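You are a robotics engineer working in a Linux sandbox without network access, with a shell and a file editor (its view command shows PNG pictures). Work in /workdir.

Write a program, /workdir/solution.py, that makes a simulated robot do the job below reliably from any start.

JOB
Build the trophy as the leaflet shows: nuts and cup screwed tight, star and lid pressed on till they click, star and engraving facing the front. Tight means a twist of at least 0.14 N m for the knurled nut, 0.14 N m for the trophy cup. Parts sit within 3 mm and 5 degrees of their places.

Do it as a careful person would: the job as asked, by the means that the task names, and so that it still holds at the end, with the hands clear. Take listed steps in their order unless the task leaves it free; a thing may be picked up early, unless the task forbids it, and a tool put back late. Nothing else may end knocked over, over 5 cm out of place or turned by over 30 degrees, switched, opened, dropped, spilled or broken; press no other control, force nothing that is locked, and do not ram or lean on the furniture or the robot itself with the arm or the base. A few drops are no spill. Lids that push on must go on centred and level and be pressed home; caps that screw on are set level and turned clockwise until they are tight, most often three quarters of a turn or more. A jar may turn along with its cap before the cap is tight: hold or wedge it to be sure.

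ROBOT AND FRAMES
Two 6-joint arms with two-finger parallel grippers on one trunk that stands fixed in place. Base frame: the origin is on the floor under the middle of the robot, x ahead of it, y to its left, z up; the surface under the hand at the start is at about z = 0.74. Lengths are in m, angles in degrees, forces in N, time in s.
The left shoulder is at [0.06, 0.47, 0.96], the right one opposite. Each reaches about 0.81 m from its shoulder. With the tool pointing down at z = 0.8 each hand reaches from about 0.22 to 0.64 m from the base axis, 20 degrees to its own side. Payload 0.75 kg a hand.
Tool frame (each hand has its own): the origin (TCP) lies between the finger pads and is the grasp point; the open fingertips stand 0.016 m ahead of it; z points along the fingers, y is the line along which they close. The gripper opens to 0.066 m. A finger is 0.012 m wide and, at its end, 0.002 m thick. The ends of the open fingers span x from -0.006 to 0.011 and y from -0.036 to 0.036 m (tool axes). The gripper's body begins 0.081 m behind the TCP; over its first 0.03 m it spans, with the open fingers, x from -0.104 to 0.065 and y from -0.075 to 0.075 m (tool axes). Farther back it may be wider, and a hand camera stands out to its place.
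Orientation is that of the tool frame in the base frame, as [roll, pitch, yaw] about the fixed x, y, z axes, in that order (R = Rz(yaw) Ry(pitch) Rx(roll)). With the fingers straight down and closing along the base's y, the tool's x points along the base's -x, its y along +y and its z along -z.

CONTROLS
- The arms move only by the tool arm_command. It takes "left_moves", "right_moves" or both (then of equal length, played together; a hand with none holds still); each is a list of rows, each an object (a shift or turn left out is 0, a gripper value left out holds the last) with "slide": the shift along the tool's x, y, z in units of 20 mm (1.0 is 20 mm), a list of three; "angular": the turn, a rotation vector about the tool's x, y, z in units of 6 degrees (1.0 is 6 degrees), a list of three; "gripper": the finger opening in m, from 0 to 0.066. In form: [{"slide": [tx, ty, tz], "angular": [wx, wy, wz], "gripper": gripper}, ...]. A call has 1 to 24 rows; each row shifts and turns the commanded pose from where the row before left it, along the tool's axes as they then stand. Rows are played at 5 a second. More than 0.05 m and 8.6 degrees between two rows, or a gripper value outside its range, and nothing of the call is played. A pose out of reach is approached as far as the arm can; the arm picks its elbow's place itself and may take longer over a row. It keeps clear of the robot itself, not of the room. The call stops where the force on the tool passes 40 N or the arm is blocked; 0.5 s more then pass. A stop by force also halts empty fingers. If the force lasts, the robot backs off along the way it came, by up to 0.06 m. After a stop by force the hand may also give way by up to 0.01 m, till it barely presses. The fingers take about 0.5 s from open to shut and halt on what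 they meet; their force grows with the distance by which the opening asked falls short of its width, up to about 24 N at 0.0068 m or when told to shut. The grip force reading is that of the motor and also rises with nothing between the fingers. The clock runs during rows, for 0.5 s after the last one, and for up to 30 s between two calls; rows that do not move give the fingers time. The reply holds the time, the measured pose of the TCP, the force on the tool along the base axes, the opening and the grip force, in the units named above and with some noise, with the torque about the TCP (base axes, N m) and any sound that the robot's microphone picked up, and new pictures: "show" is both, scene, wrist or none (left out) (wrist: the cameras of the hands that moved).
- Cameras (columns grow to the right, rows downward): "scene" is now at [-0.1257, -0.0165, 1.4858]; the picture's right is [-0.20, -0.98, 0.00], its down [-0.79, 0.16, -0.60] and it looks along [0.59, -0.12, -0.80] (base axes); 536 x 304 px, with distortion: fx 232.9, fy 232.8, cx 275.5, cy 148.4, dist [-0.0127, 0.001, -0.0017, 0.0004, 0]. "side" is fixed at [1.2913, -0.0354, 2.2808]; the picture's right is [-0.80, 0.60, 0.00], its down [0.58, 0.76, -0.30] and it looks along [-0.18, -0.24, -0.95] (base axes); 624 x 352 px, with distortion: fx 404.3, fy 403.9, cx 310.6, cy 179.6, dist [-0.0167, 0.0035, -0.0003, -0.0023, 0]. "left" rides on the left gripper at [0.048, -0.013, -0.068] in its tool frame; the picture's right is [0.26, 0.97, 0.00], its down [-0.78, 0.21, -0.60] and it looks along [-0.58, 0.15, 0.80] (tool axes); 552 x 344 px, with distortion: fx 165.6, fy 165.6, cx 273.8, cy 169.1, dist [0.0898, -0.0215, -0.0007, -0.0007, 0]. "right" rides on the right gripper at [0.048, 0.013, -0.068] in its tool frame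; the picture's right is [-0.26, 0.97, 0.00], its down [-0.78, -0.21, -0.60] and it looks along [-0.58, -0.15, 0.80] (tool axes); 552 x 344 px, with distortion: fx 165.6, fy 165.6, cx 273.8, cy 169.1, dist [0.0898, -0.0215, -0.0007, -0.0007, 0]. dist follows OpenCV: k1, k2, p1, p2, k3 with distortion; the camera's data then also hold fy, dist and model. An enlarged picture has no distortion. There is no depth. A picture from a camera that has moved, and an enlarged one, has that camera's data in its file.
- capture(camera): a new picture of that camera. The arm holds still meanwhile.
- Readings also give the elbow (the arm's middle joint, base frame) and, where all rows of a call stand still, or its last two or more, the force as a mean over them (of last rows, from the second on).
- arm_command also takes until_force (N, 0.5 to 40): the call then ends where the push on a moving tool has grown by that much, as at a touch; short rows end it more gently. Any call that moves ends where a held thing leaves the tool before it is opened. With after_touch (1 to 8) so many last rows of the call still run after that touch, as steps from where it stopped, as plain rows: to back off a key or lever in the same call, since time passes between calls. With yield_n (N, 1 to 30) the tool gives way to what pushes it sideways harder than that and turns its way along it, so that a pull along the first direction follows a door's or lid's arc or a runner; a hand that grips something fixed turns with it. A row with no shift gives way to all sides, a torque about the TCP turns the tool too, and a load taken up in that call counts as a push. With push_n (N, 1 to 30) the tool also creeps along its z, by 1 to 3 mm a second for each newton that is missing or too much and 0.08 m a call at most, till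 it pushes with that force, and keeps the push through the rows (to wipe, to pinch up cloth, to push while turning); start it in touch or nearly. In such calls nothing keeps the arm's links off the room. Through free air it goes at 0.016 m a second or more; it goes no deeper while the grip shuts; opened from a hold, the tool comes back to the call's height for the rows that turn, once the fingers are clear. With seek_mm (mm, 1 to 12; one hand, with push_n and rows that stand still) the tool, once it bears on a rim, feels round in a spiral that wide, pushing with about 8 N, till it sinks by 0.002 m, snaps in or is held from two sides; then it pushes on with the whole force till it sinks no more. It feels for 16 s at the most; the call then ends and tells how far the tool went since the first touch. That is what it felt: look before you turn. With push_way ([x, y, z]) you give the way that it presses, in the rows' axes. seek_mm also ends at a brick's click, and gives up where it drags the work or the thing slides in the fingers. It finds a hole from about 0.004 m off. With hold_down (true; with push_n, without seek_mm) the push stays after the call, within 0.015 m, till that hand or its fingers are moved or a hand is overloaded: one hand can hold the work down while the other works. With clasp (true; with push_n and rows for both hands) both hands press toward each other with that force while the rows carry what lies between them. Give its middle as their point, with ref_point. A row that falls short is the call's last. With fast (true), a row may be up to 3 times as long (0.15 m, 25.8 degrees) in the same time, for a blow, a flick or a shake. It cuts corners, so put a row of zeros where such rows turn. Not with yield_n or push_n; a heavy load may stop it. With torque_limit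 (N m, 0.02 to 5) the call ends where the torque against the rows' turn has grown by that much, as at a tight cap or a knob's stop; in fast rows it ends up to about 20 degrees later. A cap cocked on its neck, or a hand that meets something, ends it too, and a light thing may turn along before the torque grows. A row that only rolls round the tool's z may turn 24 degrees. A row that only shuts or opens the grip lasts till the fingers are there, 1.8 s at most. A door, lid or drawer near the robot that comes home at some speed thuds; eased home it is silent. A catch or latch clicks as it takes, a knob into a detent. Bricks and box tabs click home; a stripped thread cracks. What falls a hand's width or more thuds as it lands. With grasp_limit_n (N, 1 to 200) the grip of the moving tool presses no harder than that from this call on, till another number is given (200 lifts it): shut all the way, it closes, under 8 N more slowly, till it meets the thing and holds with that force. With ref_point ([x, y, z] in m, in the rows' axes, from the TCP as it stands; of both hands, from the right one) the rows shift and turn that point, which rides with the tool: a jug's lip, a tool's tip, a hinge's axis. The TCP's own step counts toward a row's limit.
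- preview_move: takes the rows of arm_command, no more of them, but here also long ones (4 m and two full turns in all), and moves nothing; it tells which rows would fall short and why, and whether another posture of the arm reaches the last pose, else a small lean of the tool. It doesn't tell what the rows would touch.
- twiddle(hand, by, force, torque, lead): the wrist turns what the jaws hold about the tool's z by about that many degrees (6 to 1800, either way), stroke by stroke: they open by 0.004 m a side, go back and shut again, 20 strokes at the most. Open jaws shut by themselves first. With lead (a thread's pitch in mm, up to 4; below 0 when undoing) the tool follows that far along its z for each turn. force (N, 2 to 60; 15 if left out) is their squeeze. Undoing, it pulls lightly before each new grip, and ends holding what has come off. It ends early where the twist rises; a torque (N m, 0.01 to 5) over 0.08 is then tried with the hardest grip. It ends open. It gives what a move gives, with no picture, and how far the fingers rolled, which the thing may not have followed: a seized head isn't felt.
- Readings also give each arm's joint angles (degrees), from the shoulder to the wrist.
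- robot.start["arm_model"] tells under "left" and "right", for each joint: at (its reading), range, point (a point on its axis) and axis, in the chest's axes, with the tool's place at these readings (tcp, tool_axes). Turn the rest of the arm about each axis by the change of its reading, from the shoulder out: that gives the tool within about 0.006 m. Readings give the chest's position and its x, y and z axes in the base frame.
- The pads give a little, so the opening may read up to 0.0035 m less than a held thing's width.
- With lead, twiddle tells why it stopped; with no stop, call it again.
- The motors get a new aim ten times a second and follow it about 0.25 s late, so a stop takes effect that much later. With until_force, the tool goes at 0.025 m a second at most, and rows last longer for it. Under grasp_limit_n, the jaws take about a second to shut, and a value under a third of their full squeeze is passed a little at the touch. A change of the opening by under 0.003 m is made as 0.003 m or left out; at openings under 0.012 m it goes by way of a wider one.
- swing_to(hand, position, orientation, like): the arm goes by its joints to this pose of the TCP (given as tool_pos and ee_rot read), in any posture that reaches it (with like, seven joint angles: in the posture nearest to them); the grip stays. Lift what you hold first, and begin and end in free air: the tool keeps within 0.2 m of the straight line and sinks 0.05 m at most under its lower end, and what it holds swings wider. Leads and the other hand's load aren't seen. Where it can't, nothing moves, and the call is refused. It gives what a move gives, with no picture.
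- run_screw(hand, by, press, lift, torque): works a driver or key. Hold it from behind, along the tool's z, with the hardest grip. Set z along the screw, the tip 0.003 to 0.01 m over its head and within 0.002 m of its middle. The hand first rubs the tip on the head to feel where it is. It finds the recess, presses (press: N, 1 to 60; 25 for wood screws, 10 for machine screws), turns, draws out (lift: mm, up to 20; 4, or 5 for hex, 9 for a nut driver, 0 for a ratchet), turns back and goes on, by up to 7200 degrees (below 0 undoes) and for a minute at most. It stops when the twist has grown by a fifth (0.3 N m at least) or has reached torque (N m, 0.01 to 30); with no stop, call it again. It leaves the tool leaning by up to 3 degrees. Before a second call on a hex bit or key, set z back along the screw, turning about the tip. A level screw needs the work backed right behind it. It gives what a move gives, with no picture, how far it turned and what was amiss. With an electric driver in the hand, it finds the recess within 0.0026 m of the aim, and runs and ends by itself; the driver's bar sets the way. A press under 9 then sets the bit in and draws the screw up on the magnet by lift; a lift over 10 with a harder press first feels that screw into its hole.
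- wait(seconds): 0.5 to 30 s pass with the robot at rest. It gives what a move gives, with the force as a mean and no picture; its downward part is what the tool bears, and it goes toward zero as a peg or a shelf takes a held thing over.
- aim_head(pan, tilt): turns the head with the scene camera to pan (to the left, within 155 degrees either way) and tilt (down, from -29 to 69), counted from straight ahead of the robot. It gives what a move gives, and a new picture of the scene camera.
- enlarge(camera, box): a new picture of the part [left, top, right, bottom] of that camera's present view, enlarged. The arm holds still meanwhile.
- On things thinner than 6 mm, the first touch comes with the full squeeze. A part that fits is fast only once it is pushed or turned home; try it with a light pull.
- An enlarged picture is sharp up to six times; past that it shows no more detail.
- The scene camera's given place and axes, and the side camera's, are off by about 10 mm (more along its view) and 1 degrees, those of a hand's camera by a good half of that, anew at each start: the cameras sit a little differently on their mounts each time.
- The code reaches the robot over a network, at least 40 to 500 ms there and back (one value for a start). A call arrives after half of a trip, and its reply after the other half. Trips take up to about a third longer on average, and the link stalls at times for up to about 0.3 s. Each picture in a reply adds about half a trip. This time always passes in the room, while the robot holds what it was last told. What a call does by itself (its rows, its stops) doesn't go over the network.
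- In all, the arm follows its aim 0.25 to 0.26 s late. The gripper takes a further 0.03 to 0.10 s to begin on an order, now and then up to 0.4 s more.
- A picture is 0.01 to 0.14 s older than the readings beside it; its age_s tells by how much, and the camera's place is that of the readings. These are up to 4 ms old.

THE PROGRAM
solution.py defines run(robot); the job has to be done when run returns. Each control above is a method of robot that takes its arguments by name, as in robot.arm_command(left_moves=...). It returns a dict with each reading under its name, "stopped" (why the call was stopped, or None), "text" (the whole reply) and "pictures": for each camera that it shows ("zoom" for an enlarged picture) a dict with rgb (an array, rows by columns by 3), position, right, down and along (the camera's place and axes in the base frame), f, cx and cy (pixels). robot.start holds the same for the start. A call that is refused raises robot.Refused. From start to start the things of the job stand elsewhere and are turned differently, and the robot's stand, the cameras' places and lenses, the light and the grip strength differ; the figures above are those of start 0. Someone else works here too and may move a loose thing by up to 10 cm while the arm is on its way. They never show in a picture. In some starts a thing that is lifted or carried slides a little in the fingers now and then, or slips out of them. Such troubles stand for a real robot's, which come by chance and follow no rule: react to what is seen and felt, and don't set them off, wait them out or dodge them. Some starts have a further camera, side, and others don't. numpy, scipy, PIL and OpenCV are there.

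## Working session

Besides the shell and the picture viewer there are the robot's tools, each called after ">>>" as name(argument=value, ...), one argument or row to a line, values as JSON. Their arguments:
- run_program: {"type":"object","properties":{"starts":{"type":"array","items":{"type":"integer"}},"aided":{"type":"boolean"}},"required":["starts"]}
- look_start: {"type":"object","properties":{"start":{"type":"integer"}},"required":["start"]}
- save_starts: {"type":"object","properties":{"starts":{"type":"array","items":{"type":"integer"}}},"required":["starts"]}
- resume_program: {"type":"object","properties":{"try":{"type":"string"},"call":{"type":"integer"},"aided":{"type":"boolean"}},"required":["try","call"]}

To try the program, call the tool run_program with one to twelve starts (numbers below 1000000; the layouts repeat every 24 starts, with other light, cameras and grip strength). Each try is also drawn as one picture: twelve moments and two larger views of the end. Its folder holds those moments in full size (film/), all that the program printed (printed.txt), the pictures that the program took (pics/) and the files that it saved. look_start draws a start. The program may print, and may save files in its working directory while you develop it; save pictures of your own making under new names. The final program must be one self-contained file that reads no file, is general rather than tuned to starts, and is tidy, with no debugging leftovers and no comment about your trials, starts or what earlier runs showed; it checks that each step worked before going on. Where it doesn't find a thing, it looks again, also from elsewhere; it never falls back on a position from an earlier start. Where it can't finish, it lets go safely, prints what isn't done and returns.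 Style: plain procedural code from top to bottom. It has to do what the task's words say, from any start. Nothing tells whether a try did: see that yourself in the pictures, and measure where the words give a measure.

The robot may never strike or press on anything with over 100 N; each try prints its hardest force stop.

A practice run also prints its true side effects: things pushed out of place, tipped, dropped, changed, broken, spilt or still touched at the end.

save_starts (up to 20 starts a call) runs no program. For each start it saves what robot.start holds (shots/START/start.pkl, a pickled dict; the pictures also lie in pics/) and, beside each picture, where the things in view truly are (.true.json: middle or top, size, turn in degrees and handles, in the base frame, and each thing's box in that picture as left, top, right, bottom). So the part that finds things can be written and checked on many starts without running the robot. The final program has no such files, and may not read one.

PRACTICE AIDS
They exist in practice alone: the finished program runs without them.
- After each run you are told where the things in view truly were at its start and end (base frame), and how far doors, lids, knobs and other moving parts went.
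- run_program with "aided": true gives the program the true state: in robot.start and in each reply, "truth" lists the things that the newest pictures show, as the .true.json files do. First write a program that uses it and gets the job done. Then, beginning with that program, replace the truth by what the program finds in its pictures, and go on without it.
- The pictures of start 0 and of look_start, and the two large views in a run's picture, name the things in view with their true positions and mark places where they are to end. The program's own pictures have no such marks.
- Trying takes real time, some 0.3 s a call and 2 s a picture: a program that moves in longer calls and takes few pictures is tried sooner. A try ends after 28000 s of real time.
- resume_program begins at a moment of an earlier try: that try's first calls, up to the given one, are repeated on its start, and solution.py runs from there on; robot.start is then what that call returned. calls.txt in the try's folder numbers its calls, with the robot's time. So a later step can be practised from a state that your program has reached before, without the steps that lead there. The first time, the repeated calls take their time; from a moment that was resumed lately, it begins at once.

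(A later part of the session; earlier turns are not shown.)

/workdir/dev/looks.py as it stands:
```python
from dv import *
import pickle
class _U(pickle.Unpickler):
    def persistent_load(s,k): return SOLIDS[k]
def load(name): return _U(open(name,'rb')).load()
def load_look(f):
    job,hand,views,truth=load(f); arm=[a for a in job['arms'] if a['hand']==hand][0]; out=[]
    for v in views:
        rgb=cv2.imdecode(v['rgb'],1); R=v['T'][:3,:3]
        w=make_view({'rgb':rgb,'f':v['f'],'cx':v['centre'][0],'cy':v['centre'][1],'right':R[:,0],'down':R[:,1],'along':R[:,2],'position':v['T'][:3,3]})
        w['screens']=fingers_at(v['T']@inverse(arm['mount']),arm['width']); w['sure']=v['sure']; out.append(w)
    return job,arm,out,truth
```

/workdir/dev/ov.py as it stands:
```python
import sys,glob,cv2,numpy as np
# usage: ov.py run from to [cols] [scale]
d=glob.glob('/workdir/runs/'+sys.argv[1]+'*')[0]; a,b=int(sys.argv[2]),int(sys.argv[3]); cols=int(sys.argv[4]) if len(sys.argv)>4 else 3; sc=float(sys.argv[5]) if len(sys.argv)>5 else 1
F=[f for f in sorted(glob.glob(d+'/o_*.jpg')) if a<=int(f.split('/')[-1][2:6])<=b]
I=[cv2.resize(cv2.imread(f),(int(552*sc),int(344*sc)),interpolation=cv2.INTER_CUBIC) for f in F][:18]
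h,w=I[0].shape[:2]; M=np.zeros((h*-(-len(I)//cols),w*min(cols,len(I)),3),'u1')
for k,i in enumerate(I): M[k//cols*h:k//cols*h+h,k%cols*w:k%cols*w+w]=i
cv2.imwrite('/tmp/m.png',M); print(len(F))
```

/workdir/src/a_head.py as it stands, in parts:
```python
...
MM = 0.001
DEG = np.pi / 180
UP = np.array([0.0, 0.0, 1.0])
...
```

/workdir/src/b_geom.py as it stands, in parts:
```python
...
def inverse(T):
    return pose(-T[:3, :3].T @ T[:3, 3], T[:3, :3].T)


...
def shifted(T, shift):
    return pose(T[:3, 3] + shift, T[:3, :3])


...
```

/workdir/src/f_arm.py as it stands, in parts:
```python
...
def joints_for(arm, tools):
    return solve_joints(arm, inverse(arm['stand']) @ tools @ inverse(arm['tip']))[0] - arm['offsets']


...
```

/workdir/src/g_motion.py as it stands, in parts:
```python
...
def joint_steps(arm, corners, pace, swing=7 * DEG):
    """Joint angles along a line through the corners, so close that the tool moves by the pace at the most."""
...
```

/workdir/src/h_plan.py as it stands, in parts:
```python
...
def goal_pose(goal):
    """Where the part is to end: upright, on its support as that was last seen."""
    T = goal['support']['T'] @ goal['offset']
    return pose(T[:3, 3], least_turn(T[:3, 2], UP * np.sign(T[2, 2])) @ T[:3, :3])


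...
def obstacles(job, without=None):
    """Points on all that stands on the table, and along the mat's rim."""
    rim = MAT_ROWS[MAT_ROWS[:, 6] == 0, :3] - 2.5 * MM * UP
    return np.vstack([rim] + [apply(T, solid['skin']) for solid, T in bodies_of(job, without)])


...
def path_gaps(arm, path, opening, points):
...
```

>>> run_program(
  starts=[2,9],
  aided=true,
)

```text
start 2: the program ran to its end; ended at 103 s after 48 calls; force stops 0; side effects: tr star is still touched; picture: runs/022_start2/film.png
truly, at the start (base frame, m): wide column foot middle [0.485, 0.141, 0.758], turned -177.0 degrees; tall column middle [0.564, -0.138, 0.787], turned -19.0 degrees; wide column foot middle [0.653, -0.117, 0.758], turned 136.0 degrees; tall column middle [0.371, 0.02, 0.775], turned 55.0 degrees; upper deck middle [0.64, 0.275, 0.799], turned -90.0 degrees; small riser middle [0.354, -0.313, 0.747], turned 4.0 degrees; short column middle [0.43, -0.186, 0.768], turned 136.0 degrees; flat collar middle [0.437, -0.425, 0.756], turned -36.0 degrees; engraved plate middle [0.545, 0.285, 0.768], turned -90.0 degrees; knurled nut middle [0.443, 0.202, 0.758], turned -22.0 degrees; knurled nut middle [0.45, -0.265, 0.758], turned -90.0 degrees; star ornament middle [0.352, 0.231, 0.749], turned -128.0 degrees; trophy cup middle [0.625, -0.238, 0.776], turned -163.0 degrees; trophy lid middle [0.645, -0.325, 0.771], turned -90.0 degrees; trophy base middle [0.51, -0.015, 0.821], turned -90.0 degrees
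truly, at the end (base frame, m): wide column foot middle [0.485, 0.141, 0.758], turned -177.0 degrees; tall column middle [0.564, -0.138, 0.787], turned -19.0 degrees; wide column foot middle [0.653, -0.117, 0.758], turned 136.0 degrees; tall column middle [0.371, 0.02, 0.775], turned 55.0 degrees; upper deck middle [0.64, 0.275, 0.799], turned -90.0 degrees; small riser middle [0.354, -0.313, 0.747], turned 4.0 degrees; short column middle [0.43, -0.186, 0.768], turned 136.0 degrees; flat collar middle [0.437, -0.425, 0.756], turned -36.0 degrees; engraved plate middle [0.545, 0.285, 0.768], turned -90.0 degrees; knurled nut middle [0.443, 0.202, 0.758], turned -22.0 degrees; knurled nut middle [0.45, -0.265, 0.758], turned -90.0 degrees; star ornament middle [0.352, 0.231, 0.779], turned -128.0 degrees; trophy cup middle [0.625, -0.238, 0.776], turned -163.0 degrees; trophy lid middle [0.645, -0.325, 0.771], turned -90.0 degrees; trophy base middle [0.51, -0.015, 0.821], turned -90.0 degrees; red job board middle [0.655, -0.015, 0.75], turned -90.0 degrees
1  0.3 -0.  -0.   0. ] sd [0.15 0.21 0.27] tries 100 t0.0
  35    71   108   travel calls 1 t4 right True left [ 0.4 -0.4 -0.3  0.  -0.1  0. ]
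  36    72   109   set_grip calls 1 t1 66.0 -> 66.1
  37    72   110    reg sh0.75 n192 su2 corr [-0.1 -2.2 -0.  -0.3 -0.6 -0.5] sd [0.16 0.16 0.22] tries 210 t0.1
  38    76   114   travel calls 1 t4 right True left [ 0.6 -1.2 -1.2 -0.1  0.3  0.2]
  39    78   116   set_grip calls 1 t2 66.0 -> 66.1
  40    78   118    reg sh0.80 n196 su1 corr [ 0.  -0.5 -0.5 -0.2 -0.1  0. ] sd [0.13 0.19 0.21] tries 100 t0.0
  40    78   118    fit prepare base sh0.86 n3981 su5 moved [-1.3 -0.2 -0.2 -0.   0.  -0.2] at [-144.7    0.3   -0.2] tilt 0.0 t0.1
  40    78   118   plan_move calls 0 t1 == star left 4.6 h7 az-19 ln41 UP q[-51,27,139,137,28,33] -> az-12 ln59 q[-58,57,69,84,37,-112] 
  41    84   125   travel calls 1 t7 right True left [ 1.1  0.3  0.2 -0.3 -0.1 -0. ]
  43    94   138   travel calls 2 t13 left True left [-0.7  0.1 -0.5  0.3  0.   0. ]
  44    94   139    reg sh0.96 n31 su1 corr [ 0.6  0.6  0.5  0.1 -0.2  0. ] sd [0.21 0.34 0.44] tries 284 t0.0
  44    94   139    fit locate star sh0.91 n248 su0 moved [ 0.2  0.5 -0.5 -0.  -0.9 -0. ] at [-278.7  228.7    2.4] tilt 100.5 t0.1
  44    94   139    fit locate star sh0.89 n257 su0 moved [ 0.   0.1 -0.   0.  -0.  -0.3] at [-278.7  228.8    1.9] tilt 100.0 t0.0
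  45    97   142   glide calls 1 t3 left [-0.9 -0.3 -0.3  0.2 -0.  -0.1]
  45    97   142   settle calls 0 t0 True left [-0.9 -0.3 -0.3  0.2 -0.  -0.1]
  46    99   146   glide calls 1 t3 left [ 0.1  0.4 -0.2  0.1  0.  -0.2]
  46    99   146   settle calls 0 t0 True left [ 0.   0.4 -0.3  0.1  0.  -0.2]
  47   101   147   set_grip calls 1 t2 0.0 -> 24.4
  48   103   151   glide calls 1 t4 left [-0.5  0.5  0.2 -0.2  0.4  0.3]
  48   103   151 in hand [ 0.4 -0.  -0.1  0.1  0.  -0.2]
  48   103   153   travel calls 0 t1 left False left [-155.7  236.8  -30.4 -116.2   39.8   97.9]
Traceback (most recent call last):
  File "solution.py", line 1774, in run
    try: body(robot)
         ~~~~^^^^^^^
  File "solution.py", line 1802, in run
    for name in ('star','foot','foot','tall column','tall column','plate','deck','nut'): do(job,name)
                                                                                         ~~^^^^^^^^^^
  File "solution.py", line 1791, in do
    if seat is None: raise Exception('not entered')
                     ^^^^^^^^^^^^^^^^^^^^^^^^^^^^^^
Exception: not entered
  48   103   153 end

start 9: the program ran to its end; ended at 437 s after 229 calls; force stops 0; side effects: tr nut1 is still touched; picture: runs/022_start9/film.png
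truly, at the start (base frame, m): wide column foot middle [0.448, -0.038, 0.758], turned -70.0 degrees; tall column middle [0.447, 0.266, 0.787], turned -65.0 degrees; wide column foot middle [0.554, -0.15, 0.758], turned -167.0 degrees; tall column middle [0.653, 0.164, 0.787], turned 117.0 degrees; upper deck middle [0.69, 0.325, 0.799], turned -90.0 degrees; small riser middle [0.529, -0.302, 0.759], turned -159.0 degrees; short column middle [0.486, -0.357, 0.768], turned -89.0 degrees; flat collar middle [0.634, -0.39, 0.756], turned -2.0 degrees; engraved plate middle [0.595, 0.335, 0.768], turned -90.0 degrees; knurled nut middle [0.5, 0.285, 0.758], turned -90.0 degrees; knurled nut middle [0.5, -0.215, 0.758], turned -90.0 degrees; star ornament middle [0.415, 0.067, 0.755], turned -93.0 degrees; trophy cup middle [0.695, -0.165, 0.785], turned -90.0 degrees; trophy lid middle [0.685, -0.252, 0.771], turned 147.0 degrees; trophy base middle [0.56, 0.035, 0.821], turned -90.0 degrees
truly, at the end (base frame, m): wide column foot middle [0.573, 0.091, 0.788], turned -98.0 degrees; tall column middle [0.575, 0.091, 0.829], turned -140.0 degrees; wide column foot middle [0.573, -0.021, 0.788], turned -105.0 degrees; tall column middle [0.575, -0.022, 0.829], turned 144.0 degrees; upper deck middle [0.573, 0.034, 0.903], turned -90.0 degrees; small riser middle [0.529, -0.302, 0.759], turned -159.0 degrees; short column middle [0.486, -0.357, 0.768], turned -89.0 degrees; flat collar middle [0.634, -0.39, 0.756], turned -2.0 degrees; engraved plate middle [0.519, 0.036, 0.798], turned -90.0 degrees; knurled nut middle [0.5, 0.285, 0.758], turned -90.0 degrees; knurled nut middle [0.574, -0.021, 0.891], turned -114.0 degrees; star ornament middle [0.574, 0.035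, 0.813], turned 86.0 degrees; trophy cup middle [0.695, -0.165, 0.785], turned -90.0 degrees; trophy lid middle [0.685, -0.252, 0.771], turned 147.0 degrees; trophy base middle [0.56, 0.035, 0.821], turned -90.0 degrees; red job board middle [0.705, 0.035, 0.75], turned -90.0 degrees
 tilt 0.3 t0.0
 214   404   788 TRUE [([0.573, 0.034, 0.903], -90.0, 0)] base [([0.56, 0.035, 0.821], -90.0, 0)]
 214   404   790   plan_move calls 0 t2 == nut right 3.5 h9 az80 ln39 q[16,40,98,65,41,-114] -> az60 ln39 q[36,49,52,23,44,-35] 
 216   413   797   travel calls 2 t7 left True left [ 0.1  0.3  1.  -0.  -0.3 -0. ]
 217   418   801   travel calls 1 t4 right True left [-1.5 -0.4 -0.6  0.1  0.3 -0.1]
 218   418   803    reg sh0.90 n48 su4 corr [-0.4  0.2 -1.1 -0.1  0.1  0. ] sd [0.12 0.08 0.11] tries 100 t0.0
 218   418   803    fit locate nut sh0.96 n144 su0 moved [-1.   0.2  0.4 -0.   0.   0.3] at [-205.  -249.8    0.4] tilt 0.1 t0.0
 218   418   803    fit locate nut sh0.95 n144 su0 moved [ 0.1  0.4  0.1  0.  -0.   0. ] at [-204.9 -249.4    0.1] tilt 0.0 t0.0
 219   421   805   glide calls 1 t2 left [-1.1  0.2  0.   0.1  0.  -0. ]
 219   421   805   settle calls 0 t0 True left [-1.1  0.2  0.   0.1  0.  -0. ]
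 220   423   807   glide calls 1 t2 left [-0.2 -0.4  0.2  0.1 -0.  -0.2]
 220   423   807   settle calls 0 t0 True left [-0.2 -0.3  0.2  0.1 -0.  -0.2]
 221   424   812   set_grip calls 1 t5 0.0 -> 22.6
 222   427   820   glide calls 1 t8 left [-0.7  0.2 -2.5 -0.2  0.3 -0.1]
 222   427   820 in hand [-0.2  0.   0.4 -0.1  0.1 -0.1]
 223   431   827   travel calls 1 t7 right True left [-1.9  0.5  2.2  0.1 -0.1  0.1]
 225   431   830    reg sh0.82 n283 su3 corr [ 0.1  0.4 -0.3  0.2 -0.1 -0. ] sd [0.07 0.08 0.09] tries 100 t0.2
 225   431   830    fit measure_held nut sh0.92 n113 su1 moved [-0.5 -0.7 -0.  -0.6  0.1  0. ] at [-133.3  -55.4  151.5] tilt 0.3 t0.0
 225   431   830    fit measure_held nut sh0.92 n113 su0 moved [-0.6 -0.9  0.  -0.7  0.2  0.1] at [-133.4  -55.6  151.5] tilt 0.4 t0.1
 225   431   830    fit measure_held nut sh0.89 n112 su0 moved [-0.1 -0.2 -0.2 -0.2  0.1 -0. ] at [-133.   -54.9  151.3] tilt 0.2 t0.0
 226   434   833   steer calls 1 t3 at [ 0.7  0.7  0.9  0.  -0.3  0.2] w [-5.4  -2.6   1.6   0.06  0.06  0.04]
 226   434   833   settle calls 1 t3 True left [ 0.7  0.7  0.9  0.  -0.3  0.2]
 227   435   836   steer calls 1 t3 at [-0.4 -0.2 -0.2 -0.5  0.3  0.3] w [-10.7   -7.4    1.     0.17  -0.29  -0.13]
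 228   436   840   steer calls 1 t4 at [ 0.4  0.3  1.9 -0.2  0.3  0.2] w [-7.9  -5.8   3.9  -0.28  0.23  0.21]
 229   437   846   steer calls 1 t5 at [ 0.8 -0.1  0.2 -0.4  0.4  0.3] w [-12.    -8.6    1.6   -0.03  -0.12  -0.01]
 229   437   846   enter calls 4 t15 True at [ 0.8 -0.1  6.2 -0.4  0.4  0.3]
 229   437   846 end
```

```bash
cd /workdir; awk '$1>=40' runs/022_start9/printed.txt | grep -v -e 'glide' -e 'settle' -e ' reg ' | cut -c1-5,17-170 | awk '!/fit measure_held/ || (++c%3==0)' | sed 's/calls//; s/  */ /g' | head -190
```

```text
 40 fit prepare base sh0.89 n3815 su11 moved [-1.3 -0.3 -0.3 0. 0. -0.2] at [-144.6 0.3 -0.3] tilt 0.0 t0.1
 40 plan_move 0 t1 == star left 4.8 h7 az-4 ln50 UP q[-61,45,97,82,40,48] -> az0 ln64 q[-53,62,62,85,46,-118] 
 41 travel 1 t7 right True left [ 0.7 -0.7 0.3 -0.2 -0.1 0.1]
 43 travel 2 t10 left True left [ 0.6 -1.5 -0.2 -0.1 0.1 0.1]
 44 fit locate star sh0.88 n268 su2 moved [ 0.1 -0.5 -1.2 1.1 3. -0.7] at [-261.6 30.9 13.4] tilt 112.3 t0.1
 46 steer 1 t2 at [ 0. 0.1 -0.3 -0.2 0.2 -0.1] w [-3.3 2.5 2.6 0.16 -0.09 0.31]
 48 set_grip 1 t3 0.0 -> 24.9
 49 in hand [ 0.3 -0. 0.5 0. -0.2 -0.2]
 51 travel 2 t18 left True left [ 0.7 0.4 -0.4 0.2 -0. 0. ]
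 53 fit measure_held star sh0.80 n230 su1 moved [-0.1 0. 0.7 -0.1 0. -0. ] at [-130.4 0.9 49.4] tilt 0.3 t0.0
 54 steer 1 t3 at [ 0.2 -1. 0.6 -0.4 -0. -0.3] w [-2.9 1.9 3.9 0.09 -0.01 0.32]
 55 steer 1 t2 at [ 0.2 -0.9 0.4 -0.4 -0. -0.2] w [-2.7 4.2 2.4 -0.18 0.14 -0.15]
 56 steer 1 t3 at [ 0.2 -0.8 0.3 -0.4 -0. -0.3] w [-0.9 1.6 2.6 -0.15 0.09 -0.16]
 57 steer 1 t2 at [-0.1 0.4 0.7 0.1 -0.2 -0.4] w [-6.1 8.4 6. -0.16 0.21 -0.24]
 58 steer 1 t4 at [ 0.2 0.3 1.3 -0.1 -0.2 -0.4] w [-7. 8.6 6.7 0.01 -0.1 0.1 ]
 58 enter 5 t14 True at [ 0.2 0.3 5.3 -0.1 -0.2 -0.4]
 59 steer 1 t4 at [ 0.2 0.4 -2.5 -0. -0.3 -0.5] w [10.6 -9.8 5.8 0.05 -0.17 0.28]
 59 bear_down 1 t4 F6 at [ 0.2 0.4 2.8 -0. -0.3 -0.5] w [10.6 -9.8 5.8 0.05 -0.17 0.28]
 60 steer 1 t5 at [ 0.7 0.2 -1. -0.3 -0.4 -0.7] w [ 6.6 -5.8 15.4 -0.04 -0.05 0.1 ]
 60 bear_down 1 t5 F12 at [ 0.7 0.2 1.9 -0.3 -0.4 -0.7] w [ 6.6 -5.8 15.4 -0.04 -0.05 0.1 ]
 61 steer 1 t5 at [ 0.7 0.3 -0.2 0.1 -0.5 -0.9] w [ 8.6 -8.3 18.9 -0.21 -0.1 0.12]
 61 bear_down 1 t5 F16 at [ 0.7 0.3 1.7 0.1 -0.5 -0.9] w [ 8.6 -8.3 18.9 -0.21 -0.1 0.12]
 62 steer 1 t5 at [ 0.2 0.4 -0.7 -0.3 -0.5 -0.8] w [ 15.4 -14.4 18.2 0.08 -0.39 0.21]
 62 bear_down 1 t5 F20 at [ 0.2 0.4 1. -0.3 -0.5 -0.8] w [ 15.4 -14.4 18.2 0.08 -0.39 0.21]
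 63 steer 1 t4 at [-0.3 0.4 -1.1 -0.3 -0.4 -0.8] w [ 2.5 -2.4 29.7 -0.28 -0.11 0.08]
 63 bear_down 1 t4 F24 at [-0.3 0.4 -0.1 -0.3 -0.4 -0.8] w [ 2.5 -2.4 29.7 -0.28 -0.11 0.08]
 64 steer 1 t4 at [-0.1 0.3 -0.2 -0.3 -0.4 -0.9] w [ 0.2 -2.7 35.2 0.1 -0.53 0.49]
 64 bear_down 1 t4 F28 at [-0.1 0.3 -0.3 -0.3 -0.4 -0.9] w [ 0.2 -2.7 35.2 0.1 -0.53 0.49]
 65 steer 1 t4 at [-0. 0.3 -0.1 -0.3 -0.4 -0.9] w [ 1.5 -2.4 38.6 -0.06 -0.35 0.22]
 65 bear_down 1 t4 F31 at [-0. 0.3 -0.4 -0.3 -0.4 -0.9] w [ 1.5 -2.4 38.6 -0.06 -0.35 0.22]
 67 TEXT heard: snap
 67 SOUND heard snap
 67 set_grip 1 t2 38.9 -> 38.9
 69 fit do star sh0.86 n249 su1 moved [ 0.2 0.2 0.2 -0.3 -0. -1.2] at [-130.4 0.3 29.9] tilt 0.3 t0.0
 69 TRUE [([0.574, 0.035, 0.813], 86.0, 0)] base [([0.56, 0.035, 0.821], -90.0, 0)]
 69 plan_move 0 t2 == foot left 3.8 h7 az-30 ln35 q[-57,53,69,30,29,-54] -> az-59 ln34 q[-31,50,69,-31,33,46] 
 70 travel 1 t5 left True left [-1.9 -0.8 -2.3 0.2 -0. -0.5]
 71 fit locate foot sh0.91 n143 su1 moved [-0.4 -0.1 -0. -0. 0.6 0.3] at [-257. -72.8 -0. ] tilt 0.6 t0.1
 71 fit locate foot sh0.90 n143 su0 moved [ 0.1 -0. -0. 0. 0. 0. ] at [-256.8 -72.8 -0. ] tilt 0.0 t0.0
 74 set_grip 1 t4 0.0 -> 43.2
 75 in hand [ 0.6 -0.1 0.3 0.4 -0.2 -0.2]
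 76 travel 1 t6 left True left [ 0.4 1.1 1.7 -0. -0.2 0.1]
 78 fit measure_held foot sh0.68 n124 su1 moved [-0.1 0.4 -0.4 0.2 0.1 -0. ] at [-129.5 58.5 150.6] tilt 0.4 t0.0
 79 steer 1 t3 at [ 1.6 -0.1 0.4 0.5 0.2 0.1] w [-4.6 3.6 3.1 0.23 0.24 -0.16]
 80 steer 1 t2 at [ 0. -0.4 -0.2 0.4 0.7 -0. ] w [-4.8 1.5 0. -0.02 -0.31 0.12]
 81 steer 1 t3 at [-0.3 -0.8 1.8 0.1 0.6 -0.2] w [ 6.5 -3.5 4.4 0.26 0.3 -0.16]
 82 steer 1 t2 at [ 0.8 -0.5 1.9 0.1 0.1 -0.1] w [ 5.2 -3.2 5. 0.14 0.21 -0.09]
 83 steer 1 t2 at [ 0.5 -0.2 2.4 0.2 0.2 -0.1] w [ 3.9 -1.7 5.6 0.27 0.25 -0.18]
 83 enter 5 t10 True at [ 0.5 -0.2 104.4 0.2 0.2 -0.1]
 85 steer 1 t5 at [ 0. -0.2 1.5 0. -0.2 -0.1] w [-1.3 0.8 5. 0.04 0.36 -0.13]
 86 steer 1 t5 at [-0. -0.5 2.5 -0. -0.1 0. ] w [-8.7 5.2 4.9 0.11 0.18 -0.13]
 87 steer 1 t5 at [-0.5 -0.2 -0.8 -0.2 0.3 0.6] w [12. -8. 3.7 0.02 0.21 -0.16]
 87 bear_down 1 t5 F2 at [-0.5 -0.2 1.7 -0.2 0.3 0.6] w [12. -8. 3.7 0.02 0.21 -0.16]
 87 lower 4 t27 at [-0.5 -0.2 1.7 -0.2 0.3 0.6]
 89 set_grip 1 t3 57.2 -> 57.1
 91 fit do foot sh0.87 n134 su1 moved [-0.9 0.8 1.2 0.1 0.4 0. ] at [-131.6 57.1 30.9] tilt 0.4 t0.0
 91 TRUE [([0.573, 0.092, 0.788], -98.0, 0), ([0.554, -0.15, 0.758], -167.0, 0)] base [([0.56, 0.035, 0.821], -90.0, 0)]
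 91 plan_move 0 t1 == foot right 4.1 h7 az-3 ln40 q[41,48,82,-56,34,90] -> az60 ln39 q[36,57,55,29,34,-42] 
 93 travel 2 t11 left True left [-1.2 -2.1 0.7 0. 0.1 -0.2]
 95 travel 2 t7 right True left [ 0.5 -0.1 -0.5 -0.2 -0. 0.2]
 96 fit locate foot sh0.96 n143 su1 moved [ 0.1 -0.1 -0.2 0.2 0.8 0.2] at [-150.5 -184.9 -0.3] tilt 0.7 t0.0
 96 fit locate foot sh0.93 n143 su0 moved [-0.1 0. -0. 0. 0. -0. ] at [-150.5 -184.9 -0. ] tilt 0.0 t0.0
 99 set_grip 1 t2 0.0 -> 44.9
 100 in hand [-0. 0. 0. 0. 0.1 0.1]
 101 travel 1 t9 right True left [-0. 1.2 2.9 0.4 -0.1 0.1]
 103 fit measure_held foot sh0.81 n130 su1 moved [-0.1 -0.1 -0.4 -0.5 0.3 0. ] at [-130.5 -54.1 152.7] tilt 0.3 t0.0
 104 steer 1 t3 at [-0.4 -0.3 -2.9 -0.2 0.3 -0.3] w [11.1 8.1 4.1 -0.29 0.26 0.16]
 105 steer 1 t2 at [ 0. -0.8 -3.1 -0.4 0.2 -0.3] w [ 4.3 3.8 -6.4 0.24 -0.24 -0.11]
 106 steer 1 t2 at [ 0.1 -0.1 -0.8 -0.2 0.1 -0.1] w [15.3 11.8 -3.2 -0.19 0.21 0.13]
 107 steer 1 t2 at [ 0.2 1.5 3.9 0.2 -0.3 0.2] w [ 5.8 2.3 5.4 -0.14 0.38 0.15]
 108 steer 1 t3 at [-0.6 0.4 1.7 -0.3 0.2 0.3] w [-11.8 -7.7 1.4 0.22 -0.3 -0.16]
 109 steer 1 t3 at [ 1.2 -0.5 2.1 -0.3 -0.1 0. ] w [ 0.1 0.4 3.8 -0.1 0.32 0.12]
 109 enter 6 t16 True at [ 1.2 -0.5 104.1 -0.3 -0.1 0. ]
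 111 steer 1 t5 at [ 0.1 0.6 2.1 0.6 -0.4 -0.3] w [-1.3 -1.6 4.8 -0.14 0.14 0.11]
 112 steer 1 t4 at [-0. -0.6 0.4 0.2 -0.4 -0.3] w [11.5 6.8 1. -0.08 0.33 0.22]
 113 steer 1 t3 at [ 0.1 0.2 2.3 0.3 -0.7 -0.2] w [ 0.2 -1.2 4.1 -0.21 0.31 0.22]
 114 steer 1 t3 at [ 0.1 -0.5 -1.6 0.8 -0.2 -0.3] w [13.7 10.3 2.2 -0.16 0.2 0.21]
 114 bear_down 1 t3 F2 at [ 0.1 -0.5 0.8 0.8 -0.2 -0.3] w [13.7 10.3 2.2 -0.16 0.2 0.21]
 114 lower 5 t32 at [ 0.1 -0.5 0.8 0.8 -0.2 -0.3]
 116 set_grip 1 t4 58.9 -> 58.9
 118 fit do foot sh0.84 n135 su1 moved [-0.4 -0.7 0.6 -0.5 -0.2 0. ] at [-131. -56.4 30.3] tilt 0.5 t0.0
 118 TRUE [([0.573, 0.091, 0.788], -98.0, 0), ([0.573, -0.021, 0.788], -105.0, 0)] base [([0.56, 0.035, 0.821], -90.0, 0)]
 118 plan_move 0 t14 == tall column left 2.3 h35 az50 ln24 q[-39,32,102,31,51,-114] -> az-29 ln24 q[-37,49,59,3,47,-14] 
 120 travel 2 t21 right True left [-0.1 0.5 0.1 0.1 -0.1 0.1]
 121 travel 1 t6 left True left [ 0.4 -1.2 0.2 -0.1 -0. -0.1]
 122 fit locate tall column sh0.85 n206 su2 moved [ 0.2 -1.1 1.5 -0.1 -0.4 1. ] at [-258. 230.1 1.8] tilt 0.1 t0.1
 122 fit locate tall column sh0.59 n206 su0 moved [0.3 0.5 0. 0. 0. 0.1] at [-257.8 230.6 0. ] tilt 0.0 t0.0
 125 set_grip 1 t5 0.0 -> 32.2
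 126 in hand [ 0.4 -0.1 1. 0. -0.1 -0.2]
 127 travel 1 t11 left True left [ 1.9 -0.5 4.5 -0.5 -0.7 0.1]
 129 fit measure_held tall column sh0.75 n192 su0 moved [-0.1 -0. -0.1 0. 0.1 0. ] at [-127.9 55.1 153.1] tilt 0.6 t0.0
 130 steer 1 t3 at [ 0.4 0.9 -2.6 0.3 0.1 0.1] w [ 9.2 -6. 4.8 0.18 0.38 0.01]
 131 steer 1 t2 at [-1.6 0.3 -2.7 0.4 0.4 0.1] w [ 16. -10.9 -0.8 0.26 0.22 0.01]
 132 steer 1 t2 at [-0.8 -0.4 0.2 0. 0.2 0. ] w [-4.9 2.5 -8.4 -0.12 -0.29 0.01]
 133 steer 1 t2 at [ 1.1 0.5 2.1 -0.1 -0. 0. ] w [ 1. -1.4 -3.1 0.23 0.17 0.04]
 134 steer 1 t2 at [ 0.1 0. -2.2 0.3 0.3 0. ] w [-11.4 9.8 -1.3 -0.17 -0.27 -0.07]
 134 enter 5 t11 True at [ 0.1 0. 92.3 0.3 0.3 0. ]
 136 steer 1 t4 at [-0.2 -0.4 1.6 0.1 0.1 0.1] w [-17.6 13.7 4.4 0. 0.1 0.01]
 137 steer 1 t5 at [ 0.1 -0.6 -0.2 0.1 -0. 0.1] w [-5.4 2.7 6.1 -0.44 -0.37 -0.07]
 137 bear_down 1 t5 F2 at [ 0.1 -0.6 1.4 0.1 -0. 0.1] w [-5.4 2.7 6.1 -0.44 -0.37 -0.07]
 137 lower 3 t27 at [ 0.1 -0.6 1.4 0.1 -0. 0.1]
 139 set_grip 1 t3 46.2 -> 46.7
 141 fit do tall column sh0.84 n200 su3 moved [-0.9 0.4 2.4 0.1 -0.8 -0.3] at [-131. 56.7 44.1] tilt 0.8 t0.0
 141 TRUE [([0.574, 0.091, 0.829], -140.0, 0), ([0.653, 0.164, 0.787], 117.0, 0)] base [([0.56, 0.035, 0.821], -90.0, 0)]
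 141 plan_move 0 t3 == tall column left 3.3 h55 az-54 ln45 q[-20,52,66,-50,31,66] -> az-29 ln44 q[-47,55,52,22,31,-36] 
 142 travel 1 t9 left True left [ 1. -0.1 -0.1 -0.2 -0.5 -0. ]
 143 fit locate tall column sh0.83 n198 su1 moved [-0.2 -0.3 0. -0.6 0.2 -2. ] at [-51.5 128.8 0. ] tilt 0.6 t0.1
 143 fit locate tall column sh0.81 n197 su0 moved [-0.2 0. 0. -0. 0. 0. ] at [-51.7 129.2 0. ] tilt 0.0 t0.0
 145 steer 1 t1 at [-1.3 0.3 0.2 -0. 0.2 0.4] w [-15.6 5.8 3.6 -0.11 0.18 -0.07]
 146 steer 1 t2 at [ 0.5 0.1 0. 0.5 -0.5 0.6] w [-7. 4.2 2. -0.08 0.21 -0.11]
 148 set_grip 1 t5 0.0 -> 32.2
 149 in hand [0.3 0. 0. 0. 0. 0.1]
 150 travel 1 t8 left True left [ 0.5 -0.7 -0.3 0.1 -0.1 0.4]
 152 fit measure_held tall column sh0.72 n192 su0 moved [ 0.2 -0.2 0.1 -0.2 -0.2 -0. ] at [-129.9 -56.2 148.8] tilt 0.4 t0.0
 153 steer 1 t3 at [-0.1 -0.8 2.2 0.1 -0.1 0.3] w [ 5.6 -6. 5.1 0.27 0.21 0.1 ]
 154 steer 1 t2 at [-0.5 -0.7 -0.8 0.2 0. 0.1] w [-9.6 10. 0. -0.14 -0.12 -0.02]
 155 steer 1 t2 at [-1.4 -0.1 -3.7 0.7 0.5 0.1] w [-13.5 14.3 -0.8 0.16 0.1 0.05]
 155 enter 3 t7 True at [-1.4 -0.1 90.8 0.7 0.5 0.1]
 157 steer 1 t3 at [ 0.2 -0. 1.4 0.1 0.2 -0. ] w [-6.1 7.7 5.6 0.24 0.28 0.12]
 158 steer 1 t5 at [ 0.3 -0.1 -0.2 0.1 0.2 0.1] w [ 5.5 -7.2 8.1 0.07 0.22 0.06]
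 158 bear_down 1 t5 F2 at [ 0.3 -0.1 1.2 0.1 0.2 0.1] w [ 5.5 -7.2 8.1 0.07 0.22 0.06]
 158 lower 3 t25 at [ 0.3 -0.1 1.2 0.1 0.2 0.1]
 160 set_grip 1 t3 46.2 -> 46.1
 162 fit do tall column sh0.77 n201 su0 moved [ 0.3 0.1 0.6 0.1 -0.4 0. ] at [-130. -55.5 42.3] tilt 0.4 t0.0
 162 TRUE [([0.574, 0.091, 0.829], -140.0, 0), ([0.575, -0.021, 0.829], 144.0, 0)] base [([0.56, 0.035, 0.821], -90.0, 0)]
 162 plan_move 0 t1 == plate left 3.8 h22 az-91 ln25 q[-6,50,68,-30,62,95] -> az-89 ln24 q[-38,61,40,-23,64,55] 
 164 travel 2 t8 left True left [-2. -0.9 0.7 -0.1 -0.1 -0.3]
 165 fit locate plate sh0.92 n153 su8 moved [ 5.5 1. -2.1 -0.6 -0.8 1.2] at [-108.8 298.6 -2.3] tilt 1.4 t0.1
 165 fit locate plate sh0.83 n152 su0 moved [-0.5 1. -0. -0. -0. 0.5] at [-109.5 299.9 -0. ] tilt 0.0 t0.0
 166 travel 1 t2 left True left [-0.6 -0.9 -0.1 -0.1 -0.1 -0. ]
 167 fit locate plate sh0.95 n150 su2 moved [ 0.2 -0.5 -1.7 -0.7 -0.2 -0.3] at [-109.3 299.3 -1.7] tilt 0.7 t0.0
 167 fit locate plate sh0.90 n150 su0 moved [-0.2 0.5 -0. -0. -0. 0.2] at [-109.6 299.9 -0. ] tilt 0.0 t0.0
 170 steer 1 t1 at [-0.3 -0.3 0. -0.6 0.2 0.1] w [-17.1 0.8 2.1 0.17 -0.32 0.11]
 171 set_grip 1 t2 0.0 -> 2.9
 172 in hand [ 0.4 0.1 -0.4 -0.1 0.6 0.2]
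 174 travel 2 t9 left True left [-0.8 -2.7 3.5 -0.1 -0.4 -0.2]
 176 fit measure_held plate sh0.93 n110 su1 moved [-0.1 -0.6 -1.5 -2.6 0.1 0.3] at [-182.7 -2.8 51.2] tilt 2.5 t0.0
 177 steer 1 t2 at [ 1.1 0.4 1.6 -1.1 -0.7 0.4] w [ 3.6 -2.6 4.1 0.09 0.34 -0.17]
 178 steer 1 t2 at [ 0.1 1.3 -0.3 -0.3 -0.8 0.5] w [ 7.1 -4.5 2.8 -0.17 -0.02 0.03]
 179 steer 1 t2 at [-1.3 0.6 -1.3 -0.5 -0.7 -0. ] w [ 1.8 -2.2 2.2 0.12 0. -0.03]
 180 steer 1 t2 at [-1.4 0.6 -1.6 -0.6 -0.5 0.2] w [-8. 4.1 2.6 0.17 -0.01 -0.09]
 181 steer 1 t5 at [-0.9 -0.7 1.2 -0.8 -0.6 0.4] w [-17.5 13.6 4.9 0.21 -0.16 0.1 ]
 182 steer 1 t5 at [-0.9 -1.1 3.5 -0.8 -0.4 0.4] w [-25.5 19.1 8. -0.08 -0.11 0.1 ]
 183 steer 1 t4 at [-1.8 -0.4 -1.8 -0.3 -0.3 0.3] w [-1.9 0.9 5.3 0.33 0.36 -0.1 ]
 183 enter 7 t22 True at [-1.8 -0.4 0.7 -0.3 -0.3 0.3]
 184 steer 1 t5 at [-1.8 -0.4 -1.7 -0.5 0.1 0.2] w [-25.6 18.6 2.6 0.09 -0.26 0.11]
 185 steer 1 t4 at [-1.7 -0.4 -1.4 -0.4 -0. 0.1] w [ 9.9 -9.2 -5.7 -0.09 0.12 0.02]
 186 steer 1 t4 at [-1.5 -0.5 -1.4 -0.5 -0.1 0. ] w [ 1.5 -2.3 -3.9 -0.04 -0.13 0.1 ]
 187 steer 1 t4 at [-1.5 -0.6 -1.1 -0.5 -0.1 0. ] w [ 2.5 -3.1 -3.3 0.1 0.02 0.04]
 188 steer 1 t4 at [-1.6 -0.4 0.4 -0.3 0.1 -0. ] w [-25.2 19.8 6.2 -0.34 -0.14 0.13]
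 188 lower 5 t22 at [-1.6 -0.4 0.4 -0.3 0.1 -0. ]
 190 set_grip 1 t3 16.9 -> 16.8
 192 fit do plate sh0.92 n118 su1 moved [-1. 0.2 0. -0.2 1.3 -0.2] at [-184.9 0.4 29.8] tilt 1.3 t0.0
 192 TRUE [([0.519, 0.036, 0.798], -90.0, 0)] base [([0.56, 0.035, 0.821], -90.0, 0)]
 192 plan_move 0 t3 == deck left 2.5 h38 az-32 ln34 q[-8,49,68,-26,32,38] -> az-32 ln34 q[-42,46,53,6,46,-16] 
 193 travel 1 t8 left True left [-3.2 2.1 -4.1 -0. 0.5 0.4]
 194 fit locate deck sh0.96 n316 su0 moved [ 0.3 0.5 -0.1 -0.3 0. -0.4] at [-14.5 290.5 7.9] tilt 0.1 t0.0
 194 fit locate deck sh0.96 n316 su0 moved [-0. -0.1 -0. -0. -0. 0.1] at [-14.6 290.5 8. ] tilt 0.0 t0.0
 196 steer 1 t1 at [-0.3 -1.4 -0.3 -0.1 -0.2 -0.2] w [-3.6 -0.4 2.8 0.1 0.12 -0.07]
 197 steer 1 t1 at [ 0.4 -1.4 -0.1 -0.2 -0.3 0. ] w [ 7.6 -1.3 1.6 0.1 0.32 -0.18]
 198 steer 1 t1 at [ 0.6 -0.7 -0.1 -0.5 -0.4 -0.2] w [ 9.5 -1.6 1.8 0.08 0.31 -0.15]
 200 set_grip 1 t3 0.0 -> 4.9
 201 in hand [-1.2 0. -0.1 -0.2 0.1 -0.1]
 202 travel 1 t8 left True left [-0.4 -0.2 -1.5 0.2 0.1 0.1]
 204 fit measure_held deck sh0.87 n253 su2 moved [ 0.5 -0.4 0.6 -0.2 -0.4 -0.5] at [-129.9 0.4 147.9] tilt 0.4 t0.0
 205 steer 1 t2 at [ 0.1 -0.5 1. -0.1 0.1 -0.1] w [ 3.3 -3.1 3.7 0.25 0.29 0.01]
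 206 steer 1 t3 at [-0.4 0.7 -0.7 0.3 0.3 -0.1] w [ 4. -4.2 2.7 0.18 0.35 0.03]
 207 steer 1 t4 at [-0.2 0.8 -2.2 0.5 0.5 -0.1] w [-4.1 4.1 1.4 0.19 0.35 0.01]
 207 enter 3 t8 True at [-0.2 0.8 19.3 0.5 0.5 -0.1]
 209 steer 1 t5 at [-0.8 0.2 1.1 0.3 0.2 0.1] w [-8.9 7.6 2.7 0.33 0.36 0.03]
 210 steer 1 t5 at [ 0.2 -0.4 -0.1 0.1 -0. 0.1] w [ 8.2 -7.8 9.2 0.26 0.35 0.08]
 210 bear_down 1 t5 F2 at [ 0.2 -0.4 1.1 0.1 -0. 0.1] w [ 8.2 -7.8 9.2 0.26 0.35 0.08]
 210 lower 3 t16 at [ 0.2 -0.4 1.1 0.1 -0. 0.1]
 212 set_grip 1 t4 18.9 -> 18.8
 214 fit do deck sh0.95 n299 su0 moved [-0.6 0.1 0.2 -0.3 -0. -0.4] at [-131.1 0.2 111.9] tilt 0.3 t0.0
 214 TRUE [([0.573, 0.034, 0.903], -90.0, 0)] base [([0.56, 0.035, 0.821], -90.0, 0)]
 214 plan_move 0 t2 == nut right 3.5 h9 az80 ln39 q[16,40,98,65,41,-114] -> az60 ln39 q[36,49,52,23,44,-35] 
 216 travel 2 t7 left True left [ 0.1 0.3 1. -0. -0.3 -0. ]
 217 travel 1 t4 right True left [-1.5 -0.4 -0.6 0.1 0.3 -0.1]
 218 fit locate nut sh0.96 n144 su0 moved [-1. 0.2 0.4 -0. 0. 0.3] at [-205. -249.8 0.4] tilt 0.1 t0.0
 218 fit locate nut sh0.95 n144 su0 moved [ 0.1 0.4 0.1 0. -0. 0. ] at [-204.9 -249.4 0.1] tilt 0.0 t0.0
 221 set_grip 1 t5 0.0 -> 22.6
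 222 in hand [-0.2 0. 0.4 -0.1 0.1 -0.1]
 223 travel 1 t7 right True left [-1.9 0.5 2.2 0.1 -0.1 0.1]
 225 fit measure_held nut sh0.89 n112 su0 moved [-0.1 -0.2 -0.2 -0.2 0.1 -0. ] at [-133. -54.9 151.3] tilt 0.2 t0.0
 226 steer 1 t3 at [ 0.7 0.7 0.9 0. -0.3 0.2] w [-5.4 -2.6 1.6 0.06 0.06 0.04]
 227 steer 1 t3 at [-0.4 -0.2 -0.2 -0.5 0.3 0.3] w [-10.7 -7.4 1. 0.17 -0.29 -0.13]
 228 steer 1 t4 at [ 0.4 0.3 1.9 -0.2 0.3 0.2] w [-7.9 -5.8 3.9 -0.28 0.23 0.21]
 229 steer 1 t5 at [ 0.8 -0.1 0.2 -0.4 0.4 0.3] w [-12. -8.6 1.6 -0.03 -0.12 -0.01]
 229 enter 4 t15 True at [ 0.8 -0.1 6.2 -0.4 0.4 0.3]
```

```bash
cd /workdir; python3 dev/ov.py 022_start9 100 230 3 0.95; cat > dev/r1.py <<'EOF'
from looks import *
job,m,n=load('/workdir/runs/022_start2/state_0048_star_lifted.pkl'); arm=m['arm']; goal=m['goal']
T=shifted(goal_pose(goal)@m['turn'],(goal['entry']+12*MM)*UP); end=joints_for(arm,T@inverse(arm['held']['in hand']))
pts=obstacles(job); start=arm['q']; print(start/DEG,end/DEG)
for first,second,tuck in [(0,0,0),(5,5,0),(11,11,0),(20,20,0),(11,20,0),(32,20,0),(32,32,20),(20,11,0),(32,11,0)]:
    vias = [q + np.array([0, -up - tuck, 1.5 * tuck, 0, 0, 0]) * DEG for q, up in ((start, first), (end, second))]
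    corners = [start] + [q for q, up in zip(vias, (first, second)) if up + tuck] + [end]
    g,p=path_gaps(arm,[start]+joint_steps(arm,corners,.012,4*DEG),arm['width'],pts); print(first,second,tuck,(g*1000).round().astype(int).tolist())
EOF
cd dev; python3 r1.py
```

```text
17
[-49.13  20.35 140.29 134.97  22.61  36.12] [ -58.07   54.73   69.16   82.16   37.01 -109.27]
0 0 0 [8, 7, 7, 8, 11, 18, 15, 10, 8, 7, 8, 8, 9, 9, 10, 9, 8, 8, 8, 8, 8, 9, 9, 8, 8, 8, 8, 5, 5, 4, 5, 5, 4, 4, -2, -5, -4, -4, -2, -3, -3, -3, -1, 0, 2, 4, 6, 5, 7, 8, 10, 9, 9]
5 5 0 [8, 9, 10, 15, 22, 22, 22, 22, 22, 22, 22, 22, 22, 22, 22, 22, 22, 22, 22, 22, 22, 22, 22, 22, 22, 22, 22, 22, 22, 12, 9, 9, 8, 8, 5, 4, 3, 2, 1, -1, -3, -4, -3, -3, -2, -2, 0, 3, 4, 6, 8, 8, 10, 10, 10, 9, 9, 9, 10, 9, 10, 9]
11 11 0 [8, 10, 8, 22, 22, 22, 22, 22, 22, 22, 22, 22, 22, 22, 22, 22, 22, 22, 22, 22, 22, 22, 22, 22, 22, 22, 22, 22, 22, 22, 22, 22, 8, 8, 8, 8, 10, 12, 15, 17, 17, 16, 17, 21, 22, 22, 22, 22, 22, 22, 22, 22, 22, 22, 22, 22, 22, 22, 22, 22, 22, 22, 19, 8, 9, 9, 9, 10, 9, 10, 9]
20 20 0 [8, 10, 8, 22, 22, 22, 22, 22, 22, 22, 22, 22, 22, 22, 22, 22, 22, 22, 22, 22, 22, 22, 22, 22, 22, 22, 22, 22, 22, 22, 22, 22, 22, 22, 22, 22, 22, 22, 22, 22, 22, 22, 22, 22, 22, 22, 22, 22, 22, 22, 22, 22, 22, 22, 22, 22, 22, 22, 22, 22, 22, 22, 22, 22, 22, 22, 22, 22, 22, 22, 22, 22, 22, 22, 22, 22, 22, 19, 8, 9, 9, 9, 10, 9, 10, 9]
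11 20 0 [8, 10, 8, 22, 22, 22, 22, 22, 22, 22, 22, 22, 22, 22, 22, 22, 22, 22, 22, 22, 22, 22, 22, 22, 22, 22, 22, 22, 22, 22, 22, 22, 22, 22, 22, 22, 22, 22, 22, 22, 22, 22, 22, 22, 22, 22, 22, 22, 22, 22, 22, 22, 22, 22, 22, 22, 22, 22, 22, 22, 22, 22, 22, 22, 22, 22, 22, 22, 22, 22, 22, 22, 22, 19, 8, 9, 9, 9, 10, 9, 10, 9]
32 20 0 [8, 10, 9, 22, 22, 22, 22, 22, 22, 22, 22, 22, 22, 22, 22, 22, 22, 22, 22, 22, 22, 22, 22, 22, 22, 22, 22, 22, 22, 22, 22, 22, 22, 22, 22, 22, 22, 22, 22, 22, 22, 22, 22, 22, 22, 22, 22, 22, 22, 22, 22, 22, 22, 22, 22, 22, 22, 22, 22, 22, 22, 22, 22, 22, 22, 22, 22, 22, 22, 22, 22, 22, 22, 22, 22, 22, 22, 22, 22, 22, 22, 22, 22, 19, 8, 9, 9, 9, 10, 9, 10, 9]
32 32 20 [8, 9, 22, 22, 21, 11, 1, -10, -21, -7, 6, 10, 11, 21, 22, 22, 22, 14, -3, -21, -38, -20, 2, 22, 22, 22, 22, 22, 22, 22, 22, 22, 22, 22, 22, 22, 22, 22, 22, 22, 22, 22, 22, 22, 22, 22, 22, 22, 22, 22, 22, 22, 22, 22, 22, 22, 22, 22, 22, 22, 22, 22, 22, 22, 22, 22, 22, 22, 22, 22, 22, 22, 22, 22, 22, 22, 22, 22, 22, 22, 22, 22, 22, 22, 22, 22, 22, 22, 22, 22, 22, 22, 22, 22, 22, 22, 22, 14, 10, 9, 9, 11, 9, 9, 10, 9]
20 11 0 [8, 10, 8, 22, 22, 22, 22, 22, 22, 22, 22, 22, 22, 22, 22, 22, 22, 22, 22, 22, 22, 22, 22, 22, 22, 22, 22, 22, 22, 22, 22, 22, 22, 22, 22, 22, 22, 22, 22, 22, 22, 22, 22, 22, 22, 22, 22, 22, 22, 22, 22, 22, 22, 22, 22, 22, 22, 22, 22, 22, 22, 22, 22, 22, 22, 22, 22, 19, 8, 9, 9, 9, 10, 9, 10, 9]
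32 11 0 [8, 10, 9, 22, 22, 22, 22, 22, 22, 22, 22, 22, 22, 22, 22, 22, 22, 22, 22, 22, 22, 22, 22, 22, 22, 22, 22, 22, 22, 22, 22, 22, 22, 22, 22, 22, 22, 22, 22, 22, 22, 22, 22, 22, 22, 22, 22, 22, 22, 22, 22, 22, 22, 22, 22, 22, 22, 22, 22, 22, 22, 22, 22, 22, 22, 22, 22, 22, 22, 22, 22, 22, 22, 19, 8, 9, 9, 9, 10, 9, 10, 9]
```

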